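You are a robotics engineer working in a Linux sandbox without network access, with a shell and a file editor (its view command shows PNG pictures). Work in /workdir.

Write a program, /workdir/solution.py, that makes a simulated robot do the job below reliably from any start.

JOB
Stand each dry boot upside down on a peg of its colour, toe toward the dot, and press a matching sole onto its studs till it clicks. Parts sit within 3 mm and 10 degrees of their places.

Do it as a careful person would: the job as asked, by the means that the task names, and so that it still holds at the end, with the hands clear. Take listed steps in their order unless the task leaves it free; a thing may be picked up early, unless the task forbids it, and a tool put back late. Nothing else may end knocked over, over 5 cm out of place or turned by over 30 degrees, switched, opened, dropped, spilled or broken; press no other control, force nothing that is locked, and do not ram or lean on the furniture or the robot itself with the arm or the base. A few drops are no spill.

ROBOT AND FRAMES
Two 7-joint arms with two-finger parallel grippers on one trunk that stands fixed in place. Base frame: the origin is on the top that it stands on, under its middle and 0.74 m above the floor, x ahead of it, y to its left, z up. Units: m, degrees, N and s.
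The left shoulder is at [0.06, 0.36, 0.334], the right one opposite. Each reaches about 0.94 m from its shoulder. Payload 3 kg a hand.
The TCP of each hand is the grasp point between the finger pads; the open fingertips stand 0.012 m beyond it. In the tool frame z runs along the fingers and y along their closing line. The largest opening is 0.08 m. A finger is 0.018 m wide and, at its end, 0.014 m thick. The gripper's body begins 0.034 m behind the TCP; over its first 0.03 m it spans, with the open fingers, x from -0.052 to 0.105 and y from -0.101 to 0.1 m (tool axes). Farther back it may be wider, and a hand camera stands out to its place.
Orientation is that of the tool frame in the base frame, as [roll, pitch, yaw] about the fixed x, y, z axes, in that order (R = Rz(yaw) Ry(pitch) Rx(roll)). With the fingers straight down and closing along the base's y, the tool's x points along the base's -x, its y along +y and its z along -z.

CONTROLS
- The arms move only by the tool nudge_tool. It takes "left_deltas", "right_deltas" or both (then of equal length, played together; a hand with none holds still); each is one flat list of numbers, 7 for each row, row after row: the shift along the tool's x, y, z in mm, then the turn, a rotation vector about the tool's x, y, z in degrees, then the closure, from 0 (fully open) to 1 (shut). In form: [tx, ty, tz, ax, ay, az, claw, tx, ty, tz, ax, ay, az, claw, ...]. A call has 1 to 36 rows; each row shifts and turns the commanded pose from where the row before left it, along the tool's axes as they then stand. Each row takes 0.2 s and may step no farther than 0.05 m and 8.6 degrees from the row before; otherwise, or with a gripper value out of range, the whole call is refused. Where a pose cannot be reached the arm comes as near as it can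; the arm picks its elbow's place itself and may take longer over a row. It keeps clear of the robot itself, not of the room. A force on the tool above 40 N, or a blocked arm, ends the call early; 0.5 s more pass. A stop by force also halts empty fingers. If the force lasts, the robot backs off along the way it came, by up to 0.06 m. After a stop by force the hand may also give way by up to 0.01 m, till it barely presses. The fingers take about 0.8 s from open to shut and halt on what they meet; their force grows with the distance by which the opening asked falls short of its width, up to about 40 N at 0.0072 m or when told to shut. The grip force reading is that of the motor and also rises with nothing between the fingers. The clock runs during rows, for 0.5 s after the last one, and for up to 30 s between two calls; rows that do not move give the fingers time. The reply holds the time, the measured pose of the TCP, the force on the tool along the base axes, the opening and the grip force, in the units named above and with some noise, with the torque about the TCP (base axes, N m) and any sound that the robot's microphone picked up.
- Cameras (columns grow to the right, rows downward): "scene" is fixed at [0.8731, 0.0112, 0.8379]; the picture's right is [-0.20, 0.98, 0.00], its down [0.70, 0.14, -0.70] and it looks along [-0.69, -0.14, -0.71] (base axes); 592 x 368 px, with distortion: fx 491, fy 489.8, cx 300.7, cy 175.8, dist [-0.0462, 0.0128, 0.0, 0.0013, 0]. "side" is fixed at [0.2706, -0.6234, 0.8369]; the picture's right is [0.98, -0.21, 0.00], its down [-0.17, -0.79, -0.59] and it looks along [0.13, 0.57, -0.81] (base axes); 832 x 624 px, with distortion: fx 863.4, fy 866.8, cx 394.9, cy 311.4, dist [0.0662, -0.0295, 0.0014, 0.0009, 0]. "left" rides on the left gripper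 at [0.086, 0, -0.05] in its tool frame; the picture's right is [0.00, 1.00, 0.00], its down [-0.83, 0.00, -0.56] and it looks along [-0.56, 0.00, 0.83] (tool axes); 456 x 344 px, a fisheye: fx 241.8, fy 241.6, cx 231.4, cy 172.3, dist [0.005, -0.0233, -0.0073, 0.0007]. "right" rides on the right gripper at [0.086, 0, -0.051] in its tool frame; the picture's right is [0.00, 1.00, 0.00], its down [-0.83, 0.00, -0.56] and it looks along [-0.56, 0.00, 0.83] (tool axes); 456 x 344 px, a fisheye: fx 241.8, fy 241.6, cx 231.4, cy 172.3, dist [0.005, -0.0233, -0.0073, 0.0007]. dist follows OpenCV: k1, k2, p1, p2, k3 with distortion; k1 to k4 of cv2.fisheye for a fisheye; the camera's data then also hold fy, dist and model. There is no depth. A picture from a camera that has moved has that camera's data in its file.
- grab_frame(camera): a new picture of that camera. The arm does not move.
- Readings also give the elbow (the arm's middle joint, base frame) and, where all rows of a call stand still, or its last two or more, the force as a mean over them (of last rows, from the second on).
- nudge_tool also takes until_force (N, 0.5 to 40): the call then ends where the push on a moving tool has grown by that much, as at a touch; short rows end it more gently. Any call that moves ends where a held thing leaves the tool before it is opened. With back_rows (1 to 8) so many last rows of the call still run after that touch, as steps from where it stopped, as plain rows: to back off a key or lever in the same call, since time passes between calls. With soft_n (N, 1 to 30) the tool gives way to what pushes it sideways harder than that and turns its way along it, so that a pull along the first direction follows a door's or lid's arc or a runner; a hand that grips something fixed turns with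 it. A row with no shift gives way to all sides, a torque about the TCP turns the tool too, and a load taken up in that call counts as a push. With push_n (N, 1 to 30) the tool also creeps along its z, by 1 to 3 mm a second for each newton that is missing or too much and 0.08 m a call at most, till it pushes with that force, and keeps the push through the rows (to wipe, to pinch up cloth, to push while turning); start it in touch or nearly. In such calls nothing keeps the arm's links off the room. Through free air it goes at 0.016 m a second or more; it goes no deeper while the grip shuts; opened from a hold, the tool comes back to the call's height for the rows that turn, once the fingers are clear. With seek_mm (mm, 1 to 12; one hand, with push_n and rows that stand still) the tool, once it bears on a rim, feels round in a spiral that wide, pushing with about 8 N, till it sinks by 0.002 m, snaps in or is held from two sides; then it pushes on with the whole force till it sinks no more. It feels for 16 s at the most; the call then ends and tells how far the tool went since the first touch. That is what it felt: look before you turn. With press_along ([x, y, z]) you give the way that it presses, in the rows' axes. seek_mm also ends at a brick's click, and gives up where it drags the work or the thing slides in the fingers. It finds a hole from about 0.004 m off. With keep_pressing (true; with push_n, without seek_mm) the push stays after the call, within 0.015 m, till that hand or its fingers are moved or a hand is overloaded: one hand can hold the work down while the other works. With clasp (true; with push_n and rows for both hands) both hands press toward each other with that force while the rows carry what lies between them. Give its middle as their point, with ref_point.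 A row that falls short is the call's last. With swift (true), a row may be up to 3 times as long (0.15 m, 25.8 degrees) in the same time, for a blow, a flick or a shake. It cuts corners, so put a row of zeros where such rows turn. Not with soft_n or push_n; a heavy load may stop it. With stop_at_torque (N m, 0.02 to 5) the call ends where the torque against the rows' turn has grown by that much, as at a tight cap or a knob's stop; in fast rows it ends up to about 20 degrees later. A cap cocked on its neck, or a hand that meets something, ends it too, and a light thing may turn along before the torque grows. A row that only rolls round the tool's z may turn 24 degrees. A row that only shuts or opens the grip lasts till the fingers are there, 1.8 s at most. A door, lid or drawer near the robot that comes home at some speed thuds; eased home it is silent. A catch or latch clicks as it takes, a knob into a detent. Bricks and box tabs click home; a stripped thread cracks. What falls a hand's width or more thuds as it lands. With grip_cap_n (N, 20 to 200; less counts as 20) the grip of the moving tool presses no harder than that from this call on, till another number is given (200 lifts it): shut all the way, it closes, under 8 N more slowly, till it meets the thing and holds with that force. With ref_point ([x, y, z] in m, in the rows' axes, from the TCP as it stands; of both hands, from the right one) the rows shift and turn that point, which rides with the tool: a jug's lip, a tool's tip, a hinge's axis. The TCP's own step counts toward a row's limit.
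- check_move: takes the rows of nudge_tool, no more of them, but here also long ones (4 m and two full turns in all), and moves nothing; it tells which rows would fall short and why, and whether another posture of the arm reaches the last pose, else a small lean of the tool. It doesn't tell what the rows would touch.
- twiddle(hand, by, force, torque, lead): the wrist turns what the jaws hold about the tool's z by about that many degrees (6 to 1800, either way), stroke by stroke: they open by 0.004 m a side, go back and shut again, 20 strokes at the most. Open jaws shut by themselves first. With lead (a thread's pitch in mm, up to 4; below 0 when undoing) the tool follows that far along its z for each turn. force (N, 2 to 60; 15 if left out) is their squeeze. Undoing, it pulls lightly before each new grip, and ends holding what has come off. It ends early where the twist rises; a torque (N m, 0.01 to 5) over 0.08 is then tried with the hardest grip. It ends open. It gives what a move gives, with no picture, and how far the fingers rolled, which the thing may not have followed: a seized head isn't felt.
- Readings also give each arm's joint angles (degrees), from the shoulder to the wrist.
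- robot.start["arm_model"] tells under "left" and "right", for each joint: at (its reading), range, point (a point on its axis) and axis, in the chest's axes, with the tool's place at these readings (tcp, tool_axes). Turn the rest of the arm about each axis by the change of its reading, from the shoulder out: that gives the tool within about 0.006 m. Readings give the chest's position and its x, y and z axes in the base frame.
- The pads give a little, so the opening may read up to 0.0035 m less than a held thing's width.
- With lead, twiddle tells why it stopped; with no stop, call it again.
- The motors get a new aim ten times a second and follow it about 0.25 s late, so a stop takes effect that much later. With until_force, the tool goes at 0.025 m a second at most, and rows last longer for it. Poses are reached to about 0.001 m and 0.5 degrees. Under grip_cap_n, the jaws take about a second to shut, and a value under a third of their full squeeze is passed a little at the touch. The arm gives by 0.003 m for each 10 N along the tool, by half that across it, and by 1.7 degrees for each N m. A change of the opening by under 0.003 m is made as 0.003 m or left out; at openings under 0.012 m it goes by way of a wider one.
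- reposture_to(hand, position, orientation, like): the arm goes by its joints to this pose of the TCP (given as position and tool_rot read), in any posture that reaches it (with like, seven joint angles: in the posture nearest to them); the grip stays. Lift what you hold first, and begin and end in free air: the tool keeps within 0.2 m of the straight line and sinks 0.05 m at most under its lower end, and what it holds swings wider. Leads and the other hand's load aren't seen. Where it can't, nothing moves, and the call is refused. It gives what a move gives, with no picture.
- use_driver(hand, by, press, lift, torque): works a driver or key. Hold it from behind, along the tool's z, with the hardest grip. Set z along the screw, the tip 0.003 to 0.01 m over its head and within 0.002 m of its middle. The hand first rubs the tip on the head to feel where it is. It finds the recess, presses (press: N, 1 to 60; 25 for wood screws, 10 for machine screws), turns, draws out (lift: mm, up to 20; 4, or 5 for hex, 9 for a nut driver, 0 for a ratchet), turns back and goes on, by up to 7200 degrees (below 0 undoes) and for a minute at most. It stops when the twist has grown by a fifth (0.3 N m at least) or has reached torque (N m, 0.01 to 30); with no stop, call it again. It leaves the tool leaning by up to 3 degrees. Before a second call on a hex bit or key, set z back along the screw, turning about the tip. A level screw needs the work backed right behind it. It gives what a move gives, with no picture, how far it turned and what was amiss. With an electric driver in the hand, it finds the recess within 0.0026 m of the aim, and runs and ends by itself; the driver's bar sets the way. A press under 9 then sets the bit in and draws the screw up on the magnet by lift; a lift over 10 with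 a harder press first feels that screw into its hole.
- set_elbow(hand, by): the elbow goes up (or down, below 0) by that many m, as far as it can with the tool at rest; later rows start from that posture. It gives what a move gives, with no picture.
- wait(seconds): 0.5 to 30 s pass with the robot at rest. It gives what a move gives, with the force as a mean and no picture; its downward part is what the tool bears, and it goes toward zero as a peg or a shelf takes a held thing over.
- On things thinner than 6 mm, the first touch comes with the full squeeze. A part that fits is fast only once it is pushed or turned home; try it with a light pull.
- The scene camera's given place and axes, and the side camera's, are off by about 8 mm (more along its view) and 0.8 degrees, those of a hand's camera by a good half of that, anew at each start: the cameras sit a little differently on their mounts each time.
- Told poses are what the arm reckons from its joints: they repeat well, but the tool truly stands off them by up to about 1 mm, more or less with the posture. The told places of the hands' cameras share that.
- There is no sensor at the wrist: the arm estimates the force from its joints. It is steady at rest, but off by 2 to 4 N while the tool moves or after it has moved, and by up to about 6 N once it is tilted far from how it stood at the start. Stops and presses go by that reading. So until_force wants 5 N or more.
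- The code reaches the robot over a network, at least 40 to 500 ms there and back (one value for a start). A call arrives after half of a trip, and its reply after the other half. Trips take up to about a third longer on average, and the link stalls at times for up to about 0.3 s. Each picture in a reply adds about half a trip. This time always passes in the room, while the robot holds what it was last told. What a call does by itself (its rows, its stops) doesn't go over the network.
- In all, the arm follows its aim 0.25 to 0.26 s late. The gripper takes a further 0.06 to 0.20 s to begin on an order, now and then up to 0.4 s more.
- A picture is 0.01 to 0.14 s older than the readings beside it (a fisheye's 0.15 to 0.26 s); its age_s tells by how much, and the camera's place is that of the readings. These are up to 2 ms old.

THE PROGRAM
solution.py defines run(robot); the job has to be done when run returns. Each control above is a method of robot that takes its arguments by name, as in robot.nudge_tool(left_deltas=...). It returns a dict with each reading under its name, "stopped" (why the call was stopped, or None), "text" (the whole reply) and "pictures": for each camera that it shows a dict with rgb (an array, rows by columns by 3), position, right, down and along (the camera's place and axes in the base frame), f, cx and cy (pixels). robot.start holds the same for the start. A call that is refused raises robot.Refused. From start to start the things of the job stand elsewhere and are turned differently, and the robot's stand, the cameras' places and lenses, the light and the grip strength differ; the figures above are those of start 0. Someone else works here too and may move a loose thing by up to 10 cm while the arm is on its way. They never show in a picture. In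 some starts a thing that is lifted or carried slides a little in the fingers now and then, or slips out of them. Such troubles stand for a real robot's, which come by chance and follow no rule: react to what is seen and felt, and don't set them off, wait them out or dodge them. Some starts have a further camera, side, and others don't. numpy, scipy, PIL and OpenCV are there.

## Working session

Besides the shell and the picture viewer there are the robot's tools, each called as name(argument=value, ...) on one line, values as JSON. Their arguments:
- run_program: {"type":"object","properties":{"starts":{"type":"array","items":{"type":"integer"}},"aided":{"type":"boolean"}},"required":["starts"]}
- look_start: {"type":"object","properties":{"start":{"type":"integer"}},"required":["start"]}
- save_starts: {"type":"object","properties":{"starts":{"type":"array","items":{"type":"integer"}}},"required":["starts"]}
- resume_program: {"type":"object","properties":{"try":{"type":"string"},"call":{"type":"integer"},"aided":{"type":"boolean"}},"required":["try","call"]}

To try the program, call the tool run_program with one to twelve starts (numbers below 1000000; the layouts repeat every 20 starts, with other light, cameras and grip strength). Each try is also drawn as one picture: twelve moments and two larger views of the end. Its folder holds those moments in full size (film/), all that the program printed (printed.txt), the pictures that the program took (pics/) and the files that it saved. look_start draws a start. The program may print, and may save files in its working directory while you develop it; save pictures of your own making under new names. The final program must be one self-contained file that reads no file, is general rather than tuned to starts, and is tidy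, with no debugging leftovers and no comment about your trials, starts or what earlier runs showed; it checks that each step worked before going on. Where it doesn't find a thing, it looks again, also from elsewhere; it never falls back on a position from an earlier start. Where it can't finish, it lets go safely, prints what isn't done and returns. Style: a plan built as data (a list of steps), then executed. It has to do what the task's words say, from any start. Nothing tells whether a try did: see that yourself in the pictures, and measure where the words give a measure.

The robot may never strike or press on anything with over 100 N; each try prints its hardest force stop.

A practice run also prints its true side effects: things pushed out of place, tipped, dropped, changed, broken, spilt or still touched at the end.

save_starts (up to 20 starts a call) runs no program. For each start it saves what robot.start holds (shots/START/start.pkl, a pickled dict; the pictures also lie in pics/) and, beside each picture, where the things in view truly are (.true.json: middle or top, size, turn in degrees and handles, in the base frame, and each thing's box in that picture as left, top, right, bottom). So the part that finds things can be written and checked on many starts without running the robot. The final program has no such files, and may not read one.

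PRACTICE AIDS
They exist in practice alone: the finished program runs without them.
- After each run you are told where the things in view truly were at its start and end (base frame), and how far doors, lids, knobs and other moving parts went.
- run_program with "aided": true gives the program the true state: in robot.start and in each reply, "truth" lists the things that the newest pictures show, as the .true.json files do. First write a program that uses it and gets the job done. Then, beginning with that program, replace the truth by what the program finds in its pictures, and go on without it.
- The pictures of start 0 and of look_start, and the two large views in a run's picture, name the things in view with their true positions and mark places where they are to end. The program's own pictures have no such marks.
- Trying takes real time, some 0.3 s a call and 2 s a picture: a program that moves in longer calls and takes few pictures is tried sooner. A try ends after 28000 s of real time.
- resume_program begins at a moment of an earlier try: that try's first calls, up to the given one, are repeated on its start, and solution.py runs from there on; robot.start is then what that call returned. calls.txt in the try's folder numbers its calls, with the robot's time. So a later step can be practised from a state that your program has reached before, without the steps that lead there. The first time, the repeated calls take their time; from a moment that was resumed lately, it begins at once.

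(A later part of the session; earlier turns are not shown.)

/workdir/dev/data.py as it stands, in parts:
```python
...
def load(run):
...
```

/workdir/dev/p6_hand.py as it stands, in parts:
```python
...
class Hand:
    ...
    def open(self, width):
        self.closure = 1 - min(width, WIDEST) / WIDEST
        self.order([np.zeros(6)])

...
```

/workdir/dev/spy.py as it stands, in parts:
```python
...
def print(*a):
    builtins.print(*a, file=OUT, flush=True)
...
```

```bash
cd /workdir; cat dev/p10_job.py
```

```text
# ---------------------------------------------------------------- looking

AZIMUTHS = (0, 40, -40, 80, -80, 120, -120, 180)
ALL_ROUND = ((180, 62, 0.2), (120, 86, 0.17), (70, 64, 0.18), (0, 88, 0.16), (0, 62, 0.19), (-60, 75, 0.17))
FROM_THE_FRONT = ((180, 58, 0.22), (140, 62, 0.22), (90, 80, 0.22))


def overview(cell):
    """Pictures of the whole table from both hands, each time from other places."""
    swing, views = (0, 40, -40)[cell.overviews % 3], []
    cell.overviews += 1
    for hand in cell.hands:
        if not hand.part and hand.opening < 0.07:
            hand.open(WIDEST)
        for x, y, azimuth, elevation in ((0.42, 0.25, 130, 70), (0.20, 0.25, 180, 50), (0.25, 0.04, 180, 60), (0.25, 0.0, 70, 65)):
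            views += hand.view([viewpoint(np.array([x, y * hand.side, 0]), 0.34, (azimuth + swing + more) * -hand.side, elevation)
                                for more in (0, 25, -25, 50, -50)])
    return views


def block_views(hand, ways):
    middle = hand.cell.room.block[:3, 3]
    return [view for azimuth, elevation, distance in ways for view in hand.view(
        [viewpoint(middle, distance + back, (azimuth + more) * -hand.side, elevation)
         for back in (0, 0.05) for more in (0, 20, -20, 40, -40)])]


def set_up(cell):
    """Find the mat and the block, fit each camera's mount on the block's marks, and find the parts."""
    room = cell.room
    room.block = None
    views = overview(cell)
    for hand in cell.hands:
        balance(hand.camera, [view for view in views if view.camera is hand.camera])
    room.mat, guesses = find_mat(views), rough_blocks(views)
    room.block, blocks = guesses[0], []
    for hand in cell.hands[::-1]:
        close, fits = block_views(hand, ALL_ROUND), []
        for guess in guesses:
            hand.camera.mount = hand.camera.told_mount
            block, shares = fit_marks(guess, close, camera=hand.camera)
            fits.append((shares.mean(), block, hand.camera.mount))
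        share, block, hand.camera.mount = max(fits, key=lambda option: option[0])
        TRACE("cal", hand.name, len(close), round(share, 2), block[:3, 3] * 1000)
        if share < 0.6 or len(close) < 4:
            raise Trouble(f"the {hand.name} camera did not see the block's marks well")
        guesses, room.colours = [block], peg_colours(block, close)
        blocks.append(block)
        views += close
    room.block = frame(blocks[1][:3, :3], np.r_[(blocks[0][:2, 3] + blocks[1][:2, 3]) / 2, BLOCK_TOP])
    room.mat = find_mat(views)
    take_stock(room, views)


def measure(room, part, views):
    """Measure a part at its peg; tells how far (m, degrees) it is off its place."""
    place = room.place_for(part.kind, part.peg)
    pose, quality = fit(part.kind, place, (2, 2, 2, 4, 4, 6), views)
    TRACE("in place", part.kind.name, round(quality, 2), untwist(inverse(place) @ pose) * [1000, 1000, 1000, 57.3, 57.3, 57.3])
    if quality < 0.35:
        return math.inf, math.inf
    part.pose = pose
    return gap(place, pose)


def is_in_place(room, part, views):
    return np.all(np.less(measure(room, part, views), (0.004, 8)))


def find_block_again(cell):
    """Search the table for the block, and count the boots that no longer stand well on it as loose."""
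    room = cell.room
    views = overview(cell)
    guesses = sorted(rough_blocks(views), key=lambda guess: gap(guess, room.block)[1])
    room.move_block(guesses[0])
    close = block_views(min(cell.hands, key=lambda hand: bool(hand.part)), FROM_THE_FRONT)
    block, shares = max((fit_marks(guess, close) for guess in guesses), key=lambda option: option[1].sum())
    TRACE("block again", shares, block[:3, 3] * 1000)
    if shares.sum() < 1.5:
        raise Moved("the block's marks were not seen")
    room.move_block(block)
    room.mat = find_mat(views + close)
    for part in room.tops():
        if part.kind.is_boot and not is_in_place(room, part, close):
            room.parts.remove(part)
    take_stock(room, views + close)


def inspect(cell, place):
    """Two close pictures of a place, by the hand that gets at it best."""
    def poses(azimuths, elevation):
        return [viewpoint(place, distance, azimuth, elevation) for distance in (0.15, 0.21) for azimuth in azimuths]

    options = [(hand.best_view(poses(AZIMUTHS, 60)), hand) for hand in cell.hands]
    options = sorted([option for option in options if option[0]], key=lambda option: -option[0][0])
    for (_, pose, _), hand in options:
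        if hand.opening < 0.02:
            hand.open(0.04)
        azimuth = heading(-pose[:3, 0])
        views = hand.view([pose]) + hand.view(poses(azimuth + np.array([60, -60, 30, -30, 0, 90, -90]), 76))
        if len(nearest_views(views, cell.room, place)) < 2:
            views += hand.view(poses(azimuth + np.array([180, 135, -135, 90, -90]), 85))
        if nearest_views(views, cell.room, place):
            return views
    return []


def locate(cell, kind):
    """A loose part of a kind, just seen from close by; those that were tried in vain come last."""
    room = cell.room

    def promise(part):
        tries = sum(np.linalg.norm(part.middle - place) < 0.02 for place in cell.tried)
        return part.quality - np.linalg.norm(part.middle - room.mat[:3, 3]) - 0.3 * tries

    for search in range(4):
        if search:
            take_stock(room, overview(cell))
        for _ in range(4):
            if not room.loose(kind):
                break
            guess = max(room.loose(kind), key=promise)
            take_stock(room, inspect(cell, guess.middle), guess.middle)
            for part in room.loose(kind):
                if np.linalg.norm(part.middle - guess.middle) < 0.03:
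                    if part.quality > SURE:
                        cell.tried.append(part.middle)
                        return part
                    TRACE("unsure", kind.name, round(part.quality, 2), part.middle)
                    room.parts.remove(part)
            TRACE("not at", kind.name, guess.middle)
    raise Trouble(f"no loose {kind.name} was found")


# ---------------------------------------------------------------- taking up, handing over, putting down


def pick_up(pick, part):
    """Take a last look at a part, grip it and lift it."""
    hand, grip, kind = pick.hand, pick.grip, part.kind
    hand.other.park()
    hand.open(grip.width + 2 * PLAY)
    tool = part.pose @ grip.pose
    top = hand.planner().follow([above(tool)], pick.joints)
    views = hand.view([above(tool)], pick.joints) if top and np.abs(top[1][0] - pick.joints).max() < 60 else []
    hand.go(backed(tool, 0.04), pick.joints)
    views.append(hand.look())
    flat = not kind.is_boot and part.pose[2, 2] > 0.9999
    spread = spread_at_rest(part.pose, 2, 0.7, 0.1 if flat else 2, 4)
    pose, quality = fit(kind, part.pose, spread, views)
    turned = not kind.is_boot and fit(kind, likes(kind, pose)[3], spread, views)[1] > quality + 0.03
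    stays = gap(pose, fit(kind, pose, spread, views[-1:])[0])[0] < 0.002 and standing_out(kind, pose, views[-1:]) > 0.15
    TRACE("pick", len(views), round(quality, 2), round(standing_out(kind, pose, views[-1:]), 2), untwist(inverse(part.pose) @ pose) * [1000, 1000, 1000, 57.3, 57.3, 57.3])
    if quality < 0.4 or turned or not stays or gap(pose, part.pose)[0] > 0.005:
        raise Trouble(f"the {kind.name} does not lie as it did")
    part.pose = pose
    tool = pose @ grip.pose
    sunk = np.clip(0.0008 - hand.planner(skip=[part]).hand_clearance(tool), 0, 0.0015)
    hand.settle(backed(tool, 0.012), 0.001)
    hand.settle(shifted(tool, sunk * Z), 0.0005, 0.006)
    hand.take(part, grip)
    hand.move(shifted(hand.pose, 0.06 * Z), 0.012)
    check_hold(hand, hand.look())


def check_hold(hand, view):
    """See how the part lies in the fingers, and take note if it has slid; a part that has slid far is a trouble."""
    kind, before = hand.part.kind, view.tool @ hand.hold
    closing = hand.hold[1, :3] ** 2
    spread = np.r_[2 - 1.7 * closing, 1.5 + 4.5 * closing]
    pose, quality = fit(kind, before, spread, [view])
    TRACE("hold", hand.name, kind.name, round(quality, 2), untwist(inverse(before) @ pose) * [1000, 1000, 1000, 57.3, 57.3, 57.3])
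    if quality > SURE and np.all(np.less(gap(before, pose), (0.0017, 3.5) if kind.is_boot else (0.0007, 1.2))):
        return
    starts = [view.tool @ frame(turn(Y, tilt)) @ hand.hold for tilt in (0, 12, -12, 25, -25)]
    pose, quality = max((fit(kind, start, 2.5 * spread, [view], 0.007) for start in starts), key=lambda option: option[1])
    pose, quality = fit(kind, pose, spread, [view])
    TRACE("SLID", round(quality, 2), untwist(inverse(before) @ pose) * [1000, 1000, 1000, 57.3, 57.3, 57.3])
    if quality > LIKELY:
        hand.hold = inverse(view.tool) @ pose
    if quality < 0.4 or np.any(np.greater(gap(hand.hold, inverse(hand.grip.pose)), (0.006, 12))):
        raise Trouble(f"the {kind.name} has slid in the {hand.name} hand")


def hand_over(giver):
    """Pass the held part to the other hand, which takes it by its final grip."""
    taker, part = giver.other, giver.part
    kind, grip = part.kind, final_grip(part.kind)
    meeting = plan_meeting(giver, kind, giver.hold, giver.grip_width)
    if not meeting:
        raise Trouble("no place was found to hand the part over")
    pose, giver_joints, taker_joints = meeting
    giver.go(pose @ inverse(giver.hold), giver_joints)
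    taker.open(grip.width + 3 * PLAY)
    check_hold(giver, giver.look())
    part.pose = giver.pose @ giver.hold
    views, planner = [], taker.planner()
    for tool in (above(part.pose @ grip.pose, 0.07), backed(part.pose @ grip.pose, 0.05)):
        reached = planner.follow([tool], taker_joints, pull=3)
        if reached:
            taker.go(tool, reached[1][0])
            views.append(taker.look())
    before = part.pose
    part.pose, quality = fit(kind, part.pose, (3, 3, 3, 5, 5, 5), views)
    TRACE("meet", len(views), round(quality, 2), untwist(inverse(before) @ part.pose) * [1000, 1000, 1000, 57.3, 57.3, 57.3], before[:3, 3])
    if quality < 0.38 or not reached:
        raise Trouble(f"the {kind.name} was not seen well in the {giver.name} hand")
    taker.settle(backed(part.pose @ grip.pose, 0.02), 0.001)
    taker.settle(part.pose @ grip.pose, 0.0006, 0.006)
    taker.take(part, grip)
    giver.release()
    giver.move(backed(giver.pose, 0.06), 0.012)
    check_hold(taker, taker.look())


def put_down(hand, pegs=()):
    """Lay the held part on a free place of the mat."""
    hand.other.park()
    found = plan_put_down(hand, hand.part.kind, hand.hold, hand.grip_width, pegs)
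    if not found:
        raise Trouble(f"no place was found for the {hand.part.kind.name}")
    tool, joints = found
    hand.go(shifted(tool, 0.06 * Z), joints)
    hand.move(shifted(tool, 0.008 * Z), 0.005, until_force=8) or hand.move(tool, 0.002, until_force=6)
    hand.cell.room.parts.append(hand.release())
    hand.move(backed(hand.pose, 0.04), 0.012)


def fetch(cell, kind, pegs):
    """Get a loose part into a hand that can bring it to one of the pegs; returns that hand and peg."""
    if any(hand.part for hand in cell.hands):
        raise Trouble("a hand is not free")
    for _ in range(4):
        part = locate(cell, kind)
        plan = plan_fetch(cell, part, pegs)
        TRACE("plan", kind.name, round(part.quality, 2), part.middle, part.pose[2, :3], plan and (plan[0].hand.name, round(plan[0].merit), round(plan[0].grip.cost), plan[1:]))
        if plan:
            pick, handed, peg = plan
            pick_up(pick, part)
            if not handed:
                return pick.hand, peg
            hand_over(pick.hand)
            if kind.is_boot:
                return pick.hand.other, peg
            put_down(pick.hand.other, pegs)
            continue
        picks = plan_picks(cell.hands, part, all_grips(kind), 3)
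        pick = next((pick for pick in picks if plan_put_down(pick.hand, kind, inverse(pick.grip.pose), pick.grip.width)), None)
        if pick is None:
            raise Trouble(f"neither hand gets at the {kind.name}")
        TRACE("relocate", pick.hand.name, round(pick.merit), round(pick.grip.cost), pick.grip.width)
        pick_up(pick, part)
        put_down(pick.hand, pegs)
    raise Trouble(f"the {kind.name} could not be brought into a good grip")


# ---------------------------------------------------------------- the job's steps

STILL = [np.zeros(6)] * 8


def views_at_peg(hand, place, height):
    """Pictures from right over a peg and from the pose at which the held part hovers over its place."""
    hover = shifted(place, height * Z) @ inverse(hand.hold)
    reached = hand.planner_alone().follow([hover, shifted(hover, -0.01 * Z)], hand.joints, pull=0.05)
    if not reached:
        raise NoWay(f"the {hand.name} hand does not get to the peg")
    hand.other.park()
    views = hand.view([above(hover, 0), above(hover, 0.03)], reached[1][0])
    hand.go(hover, reached[1][0])
    views.append(hand.look())
    check_hold(hand, views[-1])
    return views


def lower_onto_peg(hand, peg, feel):
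    """Lower the held boot over a peg; tells whether it went down to its seat."""
    room, kind = hand.cell.room, hand.part.kind
    views = views_at_peg(hand, room.place_for(kind, peg), 0.06)
    taken = {part.peg for part in room.parts} | {peg}
    marks = [MARKS[peg], MARKS[peg + 4]] + [mark for index, mark in enumerate(MARKS) if index % 4 not in taken]
    block, shares = fit_marks(room.block, views, marks, yaw_spread=2.0)
    TRACE("marks", shares[:2].round(2), (block[:3, 3] - room.block[:3, 3]) * 1000)
    if shares[:2].sum() < 0.6:
        raise Moved("the block is not where it was")
    room.move_block(block)
    place = room.place_for(kind, peg)
    seat, entry = place @ inverse(hand.hold), PEG_TOP + kind.height - place[2, 3]
    hand.settle(shifted(seat, (entry + 0.005) * Z), 0.0004)
    hand.move(shifted(seat, -0.004 * Z), 0.002, until_force=6)
    TRACE("boot down", ((hand.pose[:3, 3] - seat[:3, 3]) * 1000), hand.reading("contact_force"))
    if feel and hand.pose[2, 3] > seat[2, 3] + entry / 2:
        hand.order(STILL, push_n=8, seek_mm=4)
    if hand.pose[2, 3] < seat[2, 3] + 0.005:
        hand.move(shifted(hand.pose, 0.001 * Z))
        return True
    hand.move(shifted(hand.pose, 0.04 * Z), 0.006)
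    return False


def leave_peg(hand, peg):
    """Let go of a part that sits at its peg, draw the hand back, and tell whether the part is in its place."""
    room, part = hand.cell.room, hand.release(0.0035)
    part.peg = peg
    room.parts.append(part)
    hand.move(shifted(hand.pose, 0.045 * Z), 0.008)
    return part, is_in_place(room, part, [hand.look()] + hand.view([above(hand.pose, 0.01)], hand.joints))


def stand_boot(cell, colour, count):
    """See to it that so many boots of a colour stand on their pegs."""
    room, kind = cell.room, BOOT_FOR[colour]
    while len(room.mounted(kind)) < count:
        hand, peg = fetch(cell, kind, [peg for peg in range(4) if room.colours[peg] == colour and peg not in room.mounted(kind)])
        if not any(lower_onto_peg(hand, peg, feel) for feel in (False, True, True)):
            raise Trouble(f"the {kind.name} does not go onto its peg")
        part, stands = leave_peg(hand, peg)
        if not stands:
            raise Moved(f"the {kind.name} does not stand on its peg")


def find_studs(boot, view):
    """The middles of a standing boot's two studs, from a picture taken over them; None if they are not seen."""
    likeness, studs = 1 - view.likeness(boot.kind.colour), []
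    for x in boot.kind.joints:
        centre = carry(boot.pose, [x, 0, -STUD / 2])
        for reach in (0.002, 0.001):
            rim = view.on_level(view.disc_edges(likeness, centre, 0.002, reach), centre[2])
            if len(rim) < 14:
                return None
            circle = least_squares(lambda c: np.linalg.norm(1000 * (rim - centre)[:, :2] - c[:2], axis=1) - c[2],
                                   [0, 0, 2], loss="cauchy", f_scale=0.2).x
            centre = centre + np.r_[circle[:2], 0] / 1000
        studs.append(centre)
    TRACE("studs", *(carry(inverse(boot.pose), studs)[:, :2] * 1000))
    span = np.linalg.norm(studs[1] - studs[0]) - np.ptp(boot.kind.joints)
    return studs if abs(span) < 0.001 else None


def set_on_studs(hand, boot):
    """Set the held sole on a boot's studs and press; tells whether it clicked."""
    cell, room, kind = hand.cell, hand.cell.room, hand.part.kind
    views = views_at_peg(hand, room.place_for(kind, boot.peg), 0.035)
    if not is_in_place(room, boot, views):
        raise Moved(f"the {boot.kind.name} is not where it was")
    studs = find_studs(boot, views[0]) or carry(boot.pose, np.outer(boot.kind.joints, X) - STUD / 2 * Z)
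    rot = turn(Z, heading(studs[1] - studs[0]))
    seat = frame(rot, np.mean(studs, 0) - STUD / 2 * Z - rot @ (kind.joints.mean() * X)) @ inverse(hand.hold)

    def on_top():
        return hand.pose[2, 3] > seat[2, 3] + 0.003

    hand.settle(shifted(seat, (STUD + 0.008) * Z), 0.001)
    hand.settle(shifted(seat, (STUD + 0.002) * Z), 0.00025)
    cell.clicked = False
    hand.order(STILL, push_n=7)
    TRACE("touch", ((hand.pose[:3, 3] - seat[:3, 3]) * 1000), hand.reading("contact_force"))
    if on_top():
        hand.order(STILL, push_n=12, seek_mm=3)
        TRACE("SEEK", ((hand.pose[:3, 3] - seat[:3, 3]) * 1000), hand.reading("contact_force"))
    for force in (13, 19, 25, 30, 30):
        if cell.clicked or on_top():
            break
        hand.order(STILL, push_n=force)
    TRACE("push", force, cell.clicked, ((hand.pose[:3, 3] - seat[:3, 3]) * 1000), hand.reading("contact_force"))
    if not cell.clicked:
        hand.move(shifted(seat, 0.035 * Z), 0.005)
    return cell.clicked


def press_sole(cell, colour, count):
    """See to it that so many boots of a colour have their soles."""
    room, kind = cell.room, SOLE_FOR[colour]
    stand_boot(cell, colour, count)
    while len(room.mounted(kind)) < count:
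        boots = room.mounted(BOOT_FOR[colour])
        hand, peg = fetch(cell, kind, [peg for peg in boots if peg not in room.mounted(kind)])
        if not any(set_on_studs(hand, boots[peg]) for _ in range(3)):
            raise Trouble(f"the {kind.name} does not click onto its boot")
        hand.move(shifted(room.place_for(kind, peg), 0.0005 * Z) @ inverse(hand.hold), 0.002)
        leave_peg(hand, peg)


def check_work(cell):
    """Look the finished boots over."""
    room = cell.room
    views = block_views(cell.hands[0], FROM_THE_FRONT)
    off = [part.kind.name for part in room.tops() if not is_in_place(room, part, views)]
    if off:
        raise Trouble("not in place: " + ", ".join(off))


def clear_hands(cell):
    """Lay down what the hands hold, and bring both arms out of the way."""
    recover(cell)
    for hand in cell.hands:
        hand.park()


def recover(cell, moved=False):
    """Draw the hands back from what they are near, find the block if it was moved, and lay down what they hold."""
    for hand in cell.hands:
        if hand.planner().hand_clearance(hand.pose) < 0.015:
            hand.move(backed(hand.pose, 0.04), 0.008)
    if moved:
        find_block_again(cell)
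    for hand in cell.hands:
        if hand.part:
            put_down(hand)


Step = collections.namedtuple("Step", "name action arguments")

SET_UP = Step("find the block and the parts", set_up, ())
PLAN = [Step(f"stand {colour} boot {count} on its peg", stand_boot, (colour, count))
        for colour in ("pink", "blue") for count in (1, 2)]
PLAN += [Step(f"press a sole onto {colour} boot {count}", press_sole, (colour, count))
         for colour in ("pink", "blue") for count in (1, 2)]
PLAN += [Step("check the work", check_work, ()), Step("clear the hands", clear_hands, ())]
SETBACKS = Trouble, ValueError, cv2.error


def carry_out(cell, step):
    """Try a step a few times, making ready again after each trouble; tells whether it got done."""
    for hand in cell.hands:
        hand.shunned.clear()
    for _ in range(5):
        try:
            step.action(cell, *step.arguments)
            return True
        except SETBACKS as trouble:
            print(f"{step.name}: {trouble}")
            moved = isinstance(trouble, Moved)
        try:
            recover(cell, moved)
        except SETBACKS as trouble:
            print(f"while making ready again: {trouble}")
    return False


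def run(robot):
    cell = Cell(robot)
    undone = [SET_UP] + PLAN
    if carry_out(cell, SET_UP):
        for _ in range(2):
            undone = [step for step in PLAN if not carry_out(cell, step)]
            if not undone:
                break
    print("not done: " + "; ".join(step.name for step in undone) if undone else "all done")
```

```bash
cd /workdir; cat dev/p3_see.py dev/p4_fit.py; nproc; free -g
```

```text
# ---------------------------------------------------------------- pictures


class Camera:
    """Where a hand's camera sits in the tool's frame, and the tint that the grey mat has in it."""

    def __init__(self, mount):
        self.mount, self.told_mount, self.white = mount, mount, np.zeros(2, np.float32)


def sample(image, pixels):
    """The image's values at a table of pixels; nought outside it."""
    pixels = np.asarray(pixels, np.float32)
    return cv2.remap(image, pixels[..., 0], pixels[..., 1], cv2.INTER_LINEAR)


def ramp(value, low, high):
    return np.clip((value - low) / (high - low), 0, 1)


class View:
    """One picture of a hand camera, placed by the tool's pose and the camera's mount."""

    def __init__(self, picture, tool, opening, camera):
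        self.rgb = picture["rgb"].astype(np.float32)
        self.focal = np.array([picture["f"], picture["fy"]])
        self.middle = np.array([picture["cx"], picture["cy"]])
        self.lens = np.r_[np.array(picture["dist"])[::-1], 1.0]
        self.tool, self.opening, self.camera = tool, opening, camera
        logs = np.log(cv2.GaussianBlur(self.rgb, (0, 0), 0.8) + 4)
        self.raw_tint, self.light = logs[..., ::2] - logs[..., 1:2], logs.mean(-1)

    @property
    def axes(self):
        return self.tool[:3, :3] @ self.camera.mount[:3, :3]

    @property
    def eye(self):
        return carry(self.tool, self.camera.mount[:3, 3])

    @property
    def tint(self):
        """Log red over green and log blue over green, against the mat's."""
        return self.raw_tint - self.camera.white

    def pixel_size(self, point):
        return np.linalg.norm(point - self.eye) / self.focal[0]

    def project(self, points):
        q = (np.asarray(points) - self.eye) @ self.axes
        radius = np.hypot(q[..., 0], q[..., 1]) + 1e-12
        angle = np.minimum(np.arctan2(radius, q[..., 2]), 1.35)
        return q[..., :2] * (angle * np.polyval(self.lens, angle ** 2) / radius)[..., None] * self.focal + self.middle

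    def rays(self, pixels):
        m = (np.asarray(pixels) - self.middle) / self.focal
        bent = np.linalg.norm(m, axis=-1) + 1e-12
        angle = bent
        for _ in range(10):
            angle = np.minimum(bent / np.polyval(self.lens, angle ** 2), 1.35)
        return np.concatenate([m * (np.sin(angle) / bent)[..., None], np.cos(angle)[..., None]], -1) @ self.axes.T

    def on_level(self, pixels, z):
        rays = self.rays(pixels)
        return self.eye + rays * ((z - self.eye[2]) / np.minimum(rays[..., 2], -1e-3))[..., None]

    def free(self):
        """Where the picture shows the room, and not the fingers or the lens's rim."""
        rows, columns = self.rgb.shape[:2]
        v, u = np.mgrid[:rows, :columns]
        mask = (np.hypot(u - self.middle[0], v - self.middle[1]) < 0.98 * self.focal[0]).astype(np.uint8)
        mask[:2], mask[:, :2], mask[:, -2:], mask[int(0.92 * rows):] = 0, 0, 0, 0
        pieces = [[(0, 0.012), (0.014, 0.012), (0, -0.007), (0.014, -0.007)],
                  [(0.004, -0.005), (0.014, -0.003), (0.012, -0.021), (0.026, -0.021)],
                  [(0.010, -0.019), (0.027, -0.019), (0, -0.04), (0.027, -0.04)]]
        for side, piece in itertools.product((-1, 1), pieces):
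            corners = [(x, side * (self.opening / 2 + y), z) for y, z in piece for x in (-0.0105, 0.0105)]
            hull = cv2.convexHull(np.round(self.project(carry(self.tool, corners))).astype(np.int32))
            cv2.fillConvexPoly(mask, hull, 0)
        return cv2.erode(mask, np.ones((5, 5), np.uint8))

    def sees(self, points):
        return sample(self.free, self.project(points).reshape(1, -1, 2))[0] > 0

    def likeness(self, colour, dark=None):
        """From 0 to 1, how much each pixel has a colour; dark is the log brightness of black."""
        red, blue = np.moveaxis(self.tint, -1, 0)
        if colour == "blue":
            return ramp(-red, 0.03, 0.12) * ramp(blue, -0.14, -0.02)
        if colour == "pink":
            return ramp(red, 0.10, 0.28) * ramp(blue, -0.20, -0.02)
        if colour == "brown":
            return ramp(red, 0.16, 0.32) * ramp(red + blue, -0.07, 0.04) * ramp(-blue, 0.06, 0.20)
        if colour == "wood":
            return ramp(red, 0.12, 0.22) * ramp(-blue, 0.18, 0.28)
        if colour == "mark":
            return ramp(blue, -0.32, 0.0)
        if colour == "mat":
            return ramp(-np.abs(red), -0.08, -0.04) * ramp(-np.abs(blue), -0.12, -0.03)
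        if dark is None:
            size = int(0.05 / self.pixel_size(self.on_level(self.middle, 0))) + 9
            dark = cv2.morphologyEx(cv2.erode(self.light, np.ones((3, 3))), cv2.MORPH_CLOSE, np.ones((size, size))) - 0.45
        return (ramp(dark - self.light, -0.45, 0) * ramp(blue, -0.14, -0.02) * ramp(-red, -0.2, -0.1)
                * ramp(red, -0.09, -0.03) * (0.4 + 0.6 * ramp(red, -0.01, 0.04)))

    def edges(self, likeness, pixels, outward, reach):
        """Near each pixel, along outward: where a thing of the likeness ends, and whether that was seen well."""
        steps = np.arange(-reach - 4, reach + 4.1, 0.5)
        lines = pixels[:, None] + steps[:, None] * outward[:, None]
        like = sample(likeness.astype(np.float32), lines)
        colours = np.log(sample(self.rgb, lines) + 4)
        colours = colours - 0.6 * colours.mean(-1, keepdims=True)
        drop = convolve1d(like, np.r_[-np.ones(7), 0, np.ones(7)] / 7, axis=1)
        sharp = np.linalg.norm(gaussian_filter1d(colours, 1.8, axis=1, order=1), axis=-1)
        merit = np.maximum(drop, 0) * np.sqrt(sharp) * np.exp(-0.5 * (steps / (1.2 * reach)) ** 2) * (np.abs(steps) <= reach)
        best = merit.argmax(1)
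        pixels = pixels + steps[best, None] * outward
        seen = (drop[np.arange(len(best)), best] > 0.12) & (np.abs(steps[best]) < reach)
        lines = pixels[:, None] + np.linspace(-3, 3, 25)[:, None] * outward[:, None]
        colours = sample(self.rgb, lines)
        colours = colours - 0.6 * colours.mean(-1, keepdims=True)
        inside, outside = colours[:, :4].mean(1), colours[:, -4:].mean(1)
        contrast = np.linalg.norm(inside - outside, axis=1)
        share = np.einsum("nsc,nc->ns", colours - outside[:, None], inside - outside) / (contrast[:, None] ** 2 + 1e-6)
        pixels = pixels + (0.25 * ramp(share, 0.25, 0.75).sum(1) - 3.125)[:, None] * outward
        return pixels, seen & (contrast > 4) & (sample(self.free, lines).min(1) > 0)

    def disc_edges(self, likeness, centre, radius, reach):
        """Pixels on the rim of a level disc."""
        angles = np.linspace(0, 2 * np.pi, 28, endpoint=False)
        rim = self.project(centre + radius * np.c_[np.cos(angles), np.sin(angles), 0 * angles])
        outward = unit(np.roll(rim, 1, 0) - np.roll(rim, -1, 0))[:, ::-1] * [1, -1]
        outward *= np.sign(np.sum(outward * (rim - rim.mean(0))))
        pixels, seen = self.edges(likeness, rim, outward, max(2, round(reach / self.pixel_size(centre))))
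        return pixels[seen]


# ---------------------------------------------------------------- the parts' shapes


def boot_distance(points, shape):
    """Distance (m) to a boot: x toward the toe, z from the underside up the shaft's axis."""
    heel, toe, heel_long, toe_long, heel_wide, toe_wide, heel_high, toe_high, heel_z, toe_z, \
        ankle_long, rim_long, ankle_wide, rim_wide, height, blend = shape
    x, y, z = np.moveaxis(points * 1000, -1, 0)
    s = np.clip((x - heel) / (toe - heel), 0, 1)
    long, wide = heel_long + s * (toe_long - heel_long), heel_wide + s * (toe_wide - heel_wide)
    high = heel_high + s * (toe_high - heel_high)
    a, b, c = (x - heel - s * (toe - heel)) / long, y / wide, (z - heel_z - s * (toe_z - heel_z)) / high
    norm = np.sqrt(a * a + b * b + c * c) + 1e-9
    foot = (norm - 1) * norm / np.sqrt((a / long) ** 2 + (b / wide) ** 2 + (c / high) ** 2 + 1e-12)
    s = np.clip(2 * z / height - 1, 0, 1)
    long, wide = ankle_long + s * (rim_long - ankle_long), ankle_wide + s * (rim_wide - ankle_wide)
    norm = np.hypot(x / long, y / wide) + 1e-9
    shaft = np.maximum((norm - 1) * norm / (np.hypot(x / long ** 2, y / wide ** 2) + 1e-9), 0.2 * height - z)
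    body = np.minimum(foot, shaft) - np.maximum(blend - np.abs(foot - shaft), 0) ** 2 / (4 * blend)
    return np.maximum(body, np.abs(z - height / 2) - height / 2) / 1000


def sole_distance(points, shape):
    """Distance (m) to a sole: x toward the toe, z from the middle of its holed side to the tread."""
    length, heel_radius, toe_radius, thick, block_back, block_front, block_wide, height = shape
    x, y, z = np.moveaxis(points * 1000, -1, 0)
    heel, toe = heel_radius - length / 2, length / 2 - toe_radius
    s = np.clip((x - heel) / (toe - heel), 0, 1)
    rim = np.hypot(x - heel - s * (toe - heel), y) - heel_radius - s * (toe_radius - heel_radius)
    slab = np.maximum(rim, np.abs(z - thick / 2) - thick / 2)
    block = np.maximum(np.maximum(x - block_front, block_back - x), np.abs(y) - block_wide)
    return np.minimum(slab, np.maximum(block, np.maximum(z - height, 2 - z))) / 1000


def graze(distance, middle, eyes, rays):
    """For each ray in a part's frame: how near it comes to the surface, and where."""
    depth = np.sum((middle - eyes) * rays, 1)
    for span, count in ((0.026, 19), (0.003, 9), (0.0007, 5)):
        depths = depth[:, None] + np.linspace(-span, span, count)
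        near = distance(eyes[:, None] + depths[..., None] * rays[:, None])
        depth = depths[np.arange(len(depth)), near.argmin(1)]
    return near.min(1), eyes + depth[:, None] * rays


class Kind:
    """A sort of part: its colour, its shape, and the x of its two studs or holes."""

    def __init__(self, colour, distance, shape, width, joints):
        self.colour, self.width, self.joints = colour, width, np.array(joints)
        self.distance = functools.partial(distance, shape=shape)
        self.is_boot = distance is boot_distance
        self.name = colour + (" boot" if self.is_boot else " sole")
        grid = np.mgrid[-24:32:0.8, -14:14:0.8, -1:42:0.8].reshape(3, -1).T / 1000
        depth = self.distance(grid)
        self.middle = grid[depth < 0].mean(0)
        self.filling = np.random.default_rng(0).permutation(grid[(depth < -0.0005) & (depth > -0.002)])[:70]
        skin = grid[np.abs(depth) < 0.0006]
        skin = skin - self.distance(skin)[:, None] * self.normals(skin)
        radius = width / 2
        if self.is_boot:
            self.height, toe = shape[14] / 1000, (shape[1] + shape[3]) / 1000
            pieces = skin[:, 2] < 0.65 * width, skin[:, 0] < radius
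            self.balls = np.vstack([balls(0.006 * Z, (self.height - 0.007) * Z, radius, 4),
                                    balls([radius / 2, 0, 0.006], [toe - radius, 0, 0.006], radius, 2)])
            self.rests = turn(X, 90), turn(X, -90), turn(X, 180), turn(Y, -90)
        else:
            self.height, self.length = shape[7] / 1000, shape[0] / 1000
            end = self.length / 2 - 0.007
            pieces = skin[:, 2] < shape[3] / 1000 + 0.0001, skin[:, 0] < shape[5] / 1000
            self.balls = np.vstack([balls([-end, y, 0.0055], [end, y, 0.0055], 0.0055, 5)
                                    for y in (radius - 0.0055, 0.0055 - radius)])
            self.rests = np.eye(3), turn(X, 180) @ turn(Y, -6), turn(X, 90), turn(X, -90)
        ways = unit(np.random.default_rng(0).normal(size=(3, 400)).T)
        self.hulls = [skin[piece][np.unique((skin[piece] @ ways.T).argmax(0))] for piece in pieces]

    def normals(self, points):
        nudge = 2e-4 * np.eye(3)
        return unit(self.distance(points[:, None] + nudge) - self.distance(points[:, None] - nudge))

    def lowest(self, pose):
        return carry(pose, np.vstack(self.hulls))[:, 2].min()

    def silhouette(self, pose, view):
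        mask = np.zeros(view.light.shape, np.uint8)
        for hull in self.hulls:
            corners = np.round(16 * view.project(carry(pose, hull))).astype(np.int32)
            cv2.fillConvexPoly(mask, cv2.convexHull(corners), 1, shift=4)
        return mask


BLUE = Kind("blue", boot_distance, (-0.6, 17.6, 13.2, 11.6, 11.5, 11.5, 11.3, 11.2, 6.5, 5.4,
                                    10.9, 12.4, 11.0, 11.2, 39.7, 3.1), 0.022, (-0.0033, 0.0182))
PINK = Kind("pink", boot_distance, (0.0, 14.8, 11.3, 9.7, 9.5, 9.3, 9.5, 9.5, 4.9, 4.4,
                                    9.0, 10.3, 9.0, 9.5, 30.5, 3.8), 0.018, (-0.0027, 0.0151))
BLACK = Kind("black", sole_distance, (44.0, 11.5, 12.15, 7.1, -19.0, -8.0, 9.0, 10.4), 0.024, (-0.0117, 0.0097))
BROWN = Kind("brown", sole_distance, (36.6, 9.55, 10.1, 7.1, -15.7, -6.7, 7.4, 10.4), 0.020, (-0.0097, 0.0081))
KINDS = BLUE, PINK, BLACK, BROWN
BOOT_FOR = {"blue": BLUE, "pink": PINK}
SOLE_FOR = {"blue": BLACK, "pink": BROWN}


def edge_rays(kind, pose, views, reach):
    """Eyes and rays of the edges found near the outline that the part has at a pose, and how many were sought."""
    eyes, rays, sought = [np.zeros((0, 3))], [np.zeros((0, 3))], 0
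    for view in views:
        mask = kind.silhouette(pose, view)
        inner = (mask * view.free) > 0
        if inner.sum() < 30:
            continue
        line = max(cv2.findContours(mask, cv2.RETR_EXTERNAL, cv2.CHAIN_APPROX_NONE)[0], key=len)[:, 0]
        line = gaussian_filter1d(line.astype(float), 1.5, axis=0, mode="wrap")
        outward = unit(np.roll(line, -2, 0) - np.roll(line, 2, 0))[:, ::-1] * [-1, 1]
        every = 1 + len(line) // 130
        line, outward = line[::every], outward[::every]
        likeness = view.likeness(kind.colour, np.percentile(view.light[inner], 60))
        pixels, seen = view.edges(likeness, line, outward, max(2, round(reach / view.pixel_size(pose[:3, 3]))))
        rays.append(view.rays(pixels[seen]))
        eyes.append(np.tile(view.eye, (seen.sum(), 1)))
        sought += (sample(view.free, (line + 3 * outward)[None]) * sample(view.free, (line - 3 * outward)[None]) > 0).sum()
    return np.vstack(eyes), np.vstack(rays), sought


def fit(kind, prior, spread, views, reach=0.004):
    """The pose whose outline lies on the edges, and how well (0 to 1).

    spread is the prior's, in mm and degrees along and about the part's axes. Blur makes a part seem
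    a little fatter or thinner, which is fitted along."""
    stiffness = np.diag(1 / np.r_[np.array(spread[:3]) / 1000, np.radians(spread[3:]), 0.0002] ** 2)
    pose, fatter = prior, 0.0
    for reach, scales in ((reach, (reach, reach / 2, 0.0015)), (0.0025, (0.0015, 0.001, 0.0007)), (0.0015, (0.0007, 0.0005, 0.0005))):
        eyes, rays, sought = edge_rays(kind, pose, views, reach)
        if len(rays) < 12:
            return pose, 0.0
        for scale in scales:
            miss, points = graze(kind.distance, kind.middle, carry(inverse(pose), eyes), rays @ pose[:3, :3])
            miss, normals = miss - fatter, kind.normals(points)
            slope = -np.c_[normals, np.cross(points, normals), np.ones(len(miss))]
            weight = 1 / (1 + (miss / scale) ** 2) ** 2 / 0.0007 ** 2
            pull = slope.T @ (weight * miss) + stiffness @ np.r_[untwist(inverse(prior) @ pose), fatter]
            step = -np.linalg.solve(slope.T @ (weight[:, None] * slope) + stiffness, pull)
            pose, fatter = pose @ twist(step[:6]), fatter + step[6]
    grain = 0.0002 + 0.001 * np.linalg.norm(eyes - pose[:3, 3], axis=1)
    return pose, np.sum(1 / (1 + (miss / grain) ** 2)) / max(sought, len(miss))


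2
               total        used        free      shared  buff/cache   available
Mem:               3           0           3           0           0           3
Swap:              0           0           0
```

```bash
cd /workdir; cat dev/a8.py; ls shots | head -50; ls shots/0/pics; python3 -c "
import json
t=json.load(open('/workdir/shots/3/pics/000_scene.true.json'))
print(json.dumps(t)[:2500])"
```

```text
exec(open('/workdir/dev/data.py').read())
def TRACE(*a,**k): pass
for k in KINDS:
    t0=time.time(); print(k.name,len(all_grips(k)),len(giving_grips(k)),round(time.time()-t0,1))
for n in (7,0,1,10,13,16):
    cell,V,T=loadcal(n); room=cell.room; t0=time.time()
    take_stock(room,[v for v in V if v.tag in('survey','cal')]); print(n,'stock',len(room.parts),round(time.time()-t0,1))
    for p in list(room.parts):
        t0=time.time(); col=p.kind.colour if p.kind.is_boot else {'black':'blue','brown':'pink'}[p.kind.colour]
        pegs=[i for i in range(4) if room.colours[i]==col]
        plan=plan_fetch(cell,p,pegs)
        s=f"  {p.kind.name} {p.quality:.2f} {p.middle.round(3)} "
        if plan: s+=f"{plan[0].hand.name} m{plan[0].merit:.0f} c{plan[0].grip.cost:.0f} w{plan[0].grip.width:.3f} tilt {math.degrees(math.acos(-(p.pose@plan[0].grip.pose)[2,2])):.0f} {plan[0].joints.round()} {plan[1:]}"
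        else:
            picks=plan_picks(cell.hands,p,all_grips(p.kind),3); s+='RELOC '+str([(k.hand.name,round(k.merit),round(k.grip.cost),k.grip.width) for k in picks[:3]])
            if picks: k=picks[0]; r=plan_put_down(k.hand,p.kind,inverse(k.grip.pose),k.grip.width,pegs); s+=str(r and (r[0][:3,3],r[1].round()))
        print(s,round(time.time()-t0,1))
0
1
10
11
12
13
14
15
16
17
18
19
2
3
4
5
6
7
8
9
000_left.json
000_left.png
000_left.true.json
000_right.json
000_right.png
000_right.true.json
000_scene.json
000_scene.png
000_scene.true.json
000_side.json
000_side.png
000_side.true.json
{"time_s": 0.0, "things": [{"name": "dry blue boot", "centre": [0.222, -0.154, 0.02], "size": [0.022, 0.043, 0.044], "yaw": 17.0, "tilt": 93, "foot_top_z": [0.007, 0.033], "box": [211, 205, 237, 223]}, {"name": "dry blue boot", "centre": [0.316, 0.188, 0.02], "size": [0.022, 0.043, 0.044], "yaw": -120.0, "tilt": 90, "foot_top_z": [0.009, 0.031], "box": [367, 252, 395, 272]}, {"name": "dry pink boot", "centre": [0.318, -0.086, 0.018], "size": [0.018, 0.036, 0.036], "yaw": 66.0, "tilt": 93, "foot_top_z": [0.008, 0.029], "box": [237, 244, 254, 263]}, {"name": "dry pink boot", "centre": [0.228, 0.253, 0.018], "size": [0.018, 0.036, 0.036], "yaw": 106.0, "tilt": 90, "foot_top_z": [0.009, 0.027], "box": [401, 224, 420, 240]}, {"name": "large black sole", "centre": [0.112, -0.011, 0.006], "size": [0.024, 0.044, 0.011], "yaw": 113.0, "tilt": 0, "foot_top_z": [0.0, 0.011], "box": [289, 180, 302, 196]}, {"name": "large black sole", "centre": [0.109, 0.097, 0.006], "size": [0.024, 0.044, 0.011], "yaw": -45.0, "tilt": 0, "foot_top_z": [0.0, 0.011], "box": [333, 183, 349, 198]}, {"name": "small brown sole", "centre": [0.278, 0.356, 0.006], "size": [0.02, 0.037, 0.011], "yaw": 80.0, "tilt": 0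, "foot_top_z": [0.0, 0.011], "box": [456, 251, 464, 266]}, {"name": "small brown sole", "centre": [0.331, 0.093, 0.015], "size": [0.02, 0.037, 0.011], "yaw": -152.0, "tilt": 0, "foot_top_z": [0.009, 0.02], "box": [324, 261, 342, 274]}]}
```

```bash
cd /workdir; cat runs/014_start0/trace.txt | tail -60; echo ------; cat runs/014_start3/trace.txt | tail -70
```

```text
   @refused right [123 -60 -55 168 -51  81  15] [132 -66 -61 167 -43  98  29] [ 0.122 -0.185  0.208]
   @refused right [124 -59 -54 168 -44  85  19] [132 -66 -61 167 -43  98  29] [ 0.122 -0.185  0.208]
   @refused right [124 -58 -54 168 -40  88  20] [132 -66 -61 167 -43  98  29] [ 0.122 -0.185  0.208]
a view was left out: no clear way for the right arm
  1174 151 not at brown sole [ 0.122 -0.217  0.004]
   @refused right [  2 -41  45 166  75 -18 -34] [   7    9   66  166  155  -15 -123] [ 0.129 -0.212  0.078]
   @refused right [  3 -17  57 166 116 -16 -80] [   7    9   66  166  155  -15 -123] [ 0.129 -0.212  0.078]
   @refused right [   3   -4   64  166  136  -16 -101] [   7    9   66  166  155  -15 -123] [ 0.129 -0.212  0.078]
   @refused right [   3   -4   64  166  136  -16 -101] [   5    3   65  166  145  -15 -112] [ 0.189 -0.211  0.092]
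   @refused right [   5   -1   63  166  140  -16 -105] [   5    3   65  166  145  -15 -112] [ 0.189 -0.211  0.092]
a view was left out: no clear way for the right arm
   @refused right [   5   -1   63  166  140  -16 -105] [-30  28  71 163 151 -20 -91] [ 0.149 -0.226  0.074]
   @refused right [-14  14  69 165 144 -18 -96] [-30  28  71 163 151 -20 -91] [ 0.149 -0.226  0.074]
   @refused right [-14  14  69 165 144 -18 -96] [-22  21  70 164 148 -19 -93] [ 0.164 -0.235  0.072]
   @refused right [-19  19  72 165 143 -19 -91] [-22  21  70 164 148 -19 -93] [ 0.164 -0.235  0.072]
   @refused right [-19  19  72 165 143 -19 -91] [-20  20  71 164 145 -19 -92] [ 0.168 -0.236  0.072]
a view was left out: no clear way for the right arm
  1234 159 not at brown sole [ 0.123 -0.216  0.004]
   @refused right [ 27 -17 -32 166  98  37 -99] [  40    5   43  167  157  -14 -195] [ 0.12 -0.21  0.08]
   @refused right [  36   -6    2  166  128   11 -147] [  40    5   43  167  157  -14 -195] [ 0.12 -0.21  0.08]
   @refused right [  42   -1   17  166  145   -2 -174] [  40    5   43  167  157  -14 -195] [ 0.12 -0.21  0.08]
   @refused right [  46    2   25  166  152   -8 -186] [  40    5   43  167  157  -14 -195] [ 0.12 -0.21  0.08]
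   @refused right [  47    3   30  166  155  -11 -191] [  40    5   43  167  157  -14 -195] [ 0.12 -0.21  0.08]
a view was left out: no clear way for the right arm
   @refused right [  47    3   30  166  155  -11 -191] [ 124   15  -15  162  153  -21 -195] [ 0.1   -0.203  0.075]
   @refused right [  47    3   30  166  155  -11 -191] [  86    9    7  164  154  -16 -193] [ 0.11  -0.205  0.071]
   @refused right [  47    3   30  166  155  -11 -191] [  66    6   18  165  154  -13 -192] [ 0.124 -0.202  0.074]
   @refused right [  47    3   30  166  155  -11 -191] [  57    5   24  166  155  -12 -191] [ 0.134 -0.201  0.076]
   @refused right [  48    4   31  166  154  -12 -191] [  57    5   24  166  155  -12 -191] [ 0.134 -0.201  0.076]
a view was left out: no clear way for the right arm
  1305 168 plan brown sole 0.92 [ 0.122 -0.217  0.004] [0. 0. 1.] None
  1305 168 relocate right 239 11 0.02
press a sole onto pink boot 2: no clear way for the right arm
   @ 1318.5 call 815 reposture_to stopped (right hand): the arm was blocked (arm near the robot's body); the commanded pose is now the measured one None
press a sole onto pink boot 2: the right arm was stopped on its way
  1330 170 plan brown sole 0.9 [ 0.122 -0.217  0.004] [0. 0. 1.] None
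  1330 170 relocate left 223 11 0.02
   @refused left [ 42  17  23 123  -2  40 -98] [  60   35   20  118    7   32 -105] [ 0.136 -0.216  0.053]
   @refused left [  50   26   23  121    1   36 -100] [  60   35   20  118    7   32 -105] [ 0.136 -0.216  0.053]
   @refused left [  55   30   21  120    4   33 -102] [  60   35   20  118    7   32 -105] [ 0.136 -0.216  0.053]
   @refused left [  56   33   22  119    3   32 -103] [  60   35   20  118    7   32 -105] [ 0.136 -0.216  0.053]
   @refused left [  56   33   22  119    3   32 -103] [  58   34   21  118    5   32 -104] [ 0.146 -0.215  0.062]
press a sole onto pink boot 2: no clear way for the left arm
  1373 172 plan brown sole 0.85 [ 0.122 -0.217  0.004] [0. 0. 1.] None
  1373 172 relocate left 222 11 0.02
   @refused left [-13   3  66 123  27  64  60] [ 60  35  20 118   6  32  75] [ 0.136 -0.216  0.053]
   @refused left [ 23  19  43 121  17  48  68] [ 60  35  20 118   6  32  75] [ 0.136 -0.216  0.053]
   @refused left [ 41  27  32 120  12  40  71] [ 60  35  20 118   6  32  75] [ 0.136 -0.216  0.053]
   @refused left [ 51  31  26 119  10  36  73] [ 60  35  20 118   6  32  75] [ 0.136 -0.216  0.053]
   @refused left [ 56  33  22 118   8  34  74] [ 60  35  20 118   6  32  75] [ 0.136 -0.216  0.053]
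press a sole onto pink boot 2: no clear way for the left arm
  1415 174 plan brown sole 0.87 [ 0.123 -0.217  0.004] [0. 0. 1.] None
  1415 174 relocate right 206 31 0.0366
press a sole onto pink boot 2: no clear way for the right arm
  1441 177 in place pink boot 0.7 [ 1.6  0.4 -0.9  0.6 -4.4 -0.5]
  1441 177 in place brown sole 0.81 [ 1.2 -0.7  0.   1.8 -0.1 -0.2]
  1441 177 in place black sole 0.89 [ 1.9 -0.6 -0.3  1.1  1.8  0.7]
  1441 177 in place black sole 0.92 [ 2.  -0.2 -0.2  1.   2.9  0.1]
not done: press a sole onto pink boot 2
times {'reposture_to': (357, 2.06), 'wait': (177, 0.96), 'grab_frame': (177, 0.72), 'nudge_tool': (167, 2.25)} cpu 171
------
a view was left out: no clear way for the left arm
a view was left out: no clear way for the left arm
a view was left out: no clear way for the left arm
  664 97 in place brown sole 0.0 [0. 0. 0. 0. 0. 0.]
  664 97 in place brown sole 0.0 [0. 0. 0. 0. 0. 0.]
  664 97 in place blue boot 0.0 [0. 0. 0. 0. 0. 0.]
  664 97 in place blue boot 0.0 [0. 0. 0. 0. 0. 0.]
check the work: not in place: brown sole, brown sole, blue boot, blue boot
clear the hands: no clear way for the left arm
clear the hands: no clear way for the left arm
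clear the hands: no clear way for the left arm
clear the hands: no clear way for the left arm
clear the hands: no clear way for the left arm
press a sole onto blue boot 1: no clear way for the left arm
press a sole onto blue boot 1: no clear way for the left arm
press a sole onto blue boot 1: no clear way for the left arm
press a sole onto blue boot 1: no clear way for the left arm
press a sole onto blue boot 1: no clear way for the left arm
press a sole onto blue boot 2: no clear way for the left arm
press a sole onto blue boot 2: no clear way for the left arm
press a sole onto blue boot 2: no clear way for the left arm
press a sole onto blue boot 2: no clear way for the left arm
press a sole onto blue boot 2: no clear way for the left arm
a view was left out: no clear way for the left arm
a view was left out: no clear way for the left arm
a view was left out: no clear way for the left arm
  664 97 in place brown sole 0.0 [0. 0. 0. 0. 0. 0.]
  664 97 in place brown sole 0.0 [0. 0. 0. 0. 0. 0.]
  664 97 in place blue boot 0.0 [0. 0. 0. 0. 0. 0.]
  664 97 in place blue boot 0.0 [0. 0. 0. 0. 0. 0.]
check the work: not in place: brown sole, brown sole, blue boot, blue boot
a view was left out: no clear way for the left arm
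a view was left out: no clear way for the left arm
a view was left out: no clear way for the left arm
  664 97 in place brown sole 0.0 [0. 0. 0. 0. 0. 0.]
  664 97 in place brown sole 0.0 [0. 0. 0. 0. 0. 0.]
  664 97 in place blue boot 0.0 [0. 0. 0. 0. 0. 0.]
  664 97 in place blue boot 0.0 [0. 0. 0. 0. 0. 0.]
check the work: not in place: brown sole, brown sole, blue boot, blue boot
a view was left out: no clear way for the left arm
a view was left out: no clear way for the left arm
a view was left out: no clear way for the left arm
  664 97 in place brown sole 0.0 [0. 0. 0. 0. 0. 0.]
  664 97 in place brown sole 0.0 [0. 0. 0. 0. 0. 0.]
  664 97 in place blue boot 0.0 [0. 0. 0. 0. 0. 0.]
  664 97 in place blue boot 0.0 [0. 0. 0. 0. 0. 0.]
check the work: not in place: brown sole, brown sole, blue boot, blue boot
a view was left out: no clear way for the left arm
a view was left out: no clear way for the left arm
a view was left out: no clear way for the left arm
  664 97 in place brown sole 0.0 [0. 0. 0. 0. 0. 0.]
  664 97 in place brown sole 0.0 [0. 0. 0. 0. 0. 0.]
  664 97 in place blue boot 0.0 [0. 0. 0. 0. 0. 0.]
  664 97 in place blue boot 0.0 [0. 0. 0. 0. 0. 0.]
check the work: not in place: brown sole, brown sole, blue boot, blue boot
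a view was left out: no clear way for the left arm
a view was left out: no clear way for the left arm
a view was left out: no clear way for the left arm
  664 97 in place brown sole 0.0 [0. 0. 0. 0. 0. 0.]
  664 97 in place brown sole 0.0 [0. 0. 0. 0. 0. 0.]
  664 97 in place blue boot 0.0 [0. 0. 0. 0. 0. 0.]
  664 97 in place blue boot 0.0 [0. 0. 0. 0. 0. 0.]
check the work: not in place: brown sole, brown sole, blue boot, blue boot
clear the hands: no clear way for the left arm
clear the hands: no clear way for the left arm
clear the hands: no clear way for the left arm
clear the hands: no clear way for the left arm
clear the hands: no clear way for the left arm
not done: press a sole onto blue boot 1; press a sole onto blue boot 2; check the work; clear the hands
times {'reposture_to': (125, 2.49), 'wait': (97, 1.09), 'grab_frame': (97, 0.83), 'nudge_tool': (126, 1.99)} cpu 146
```

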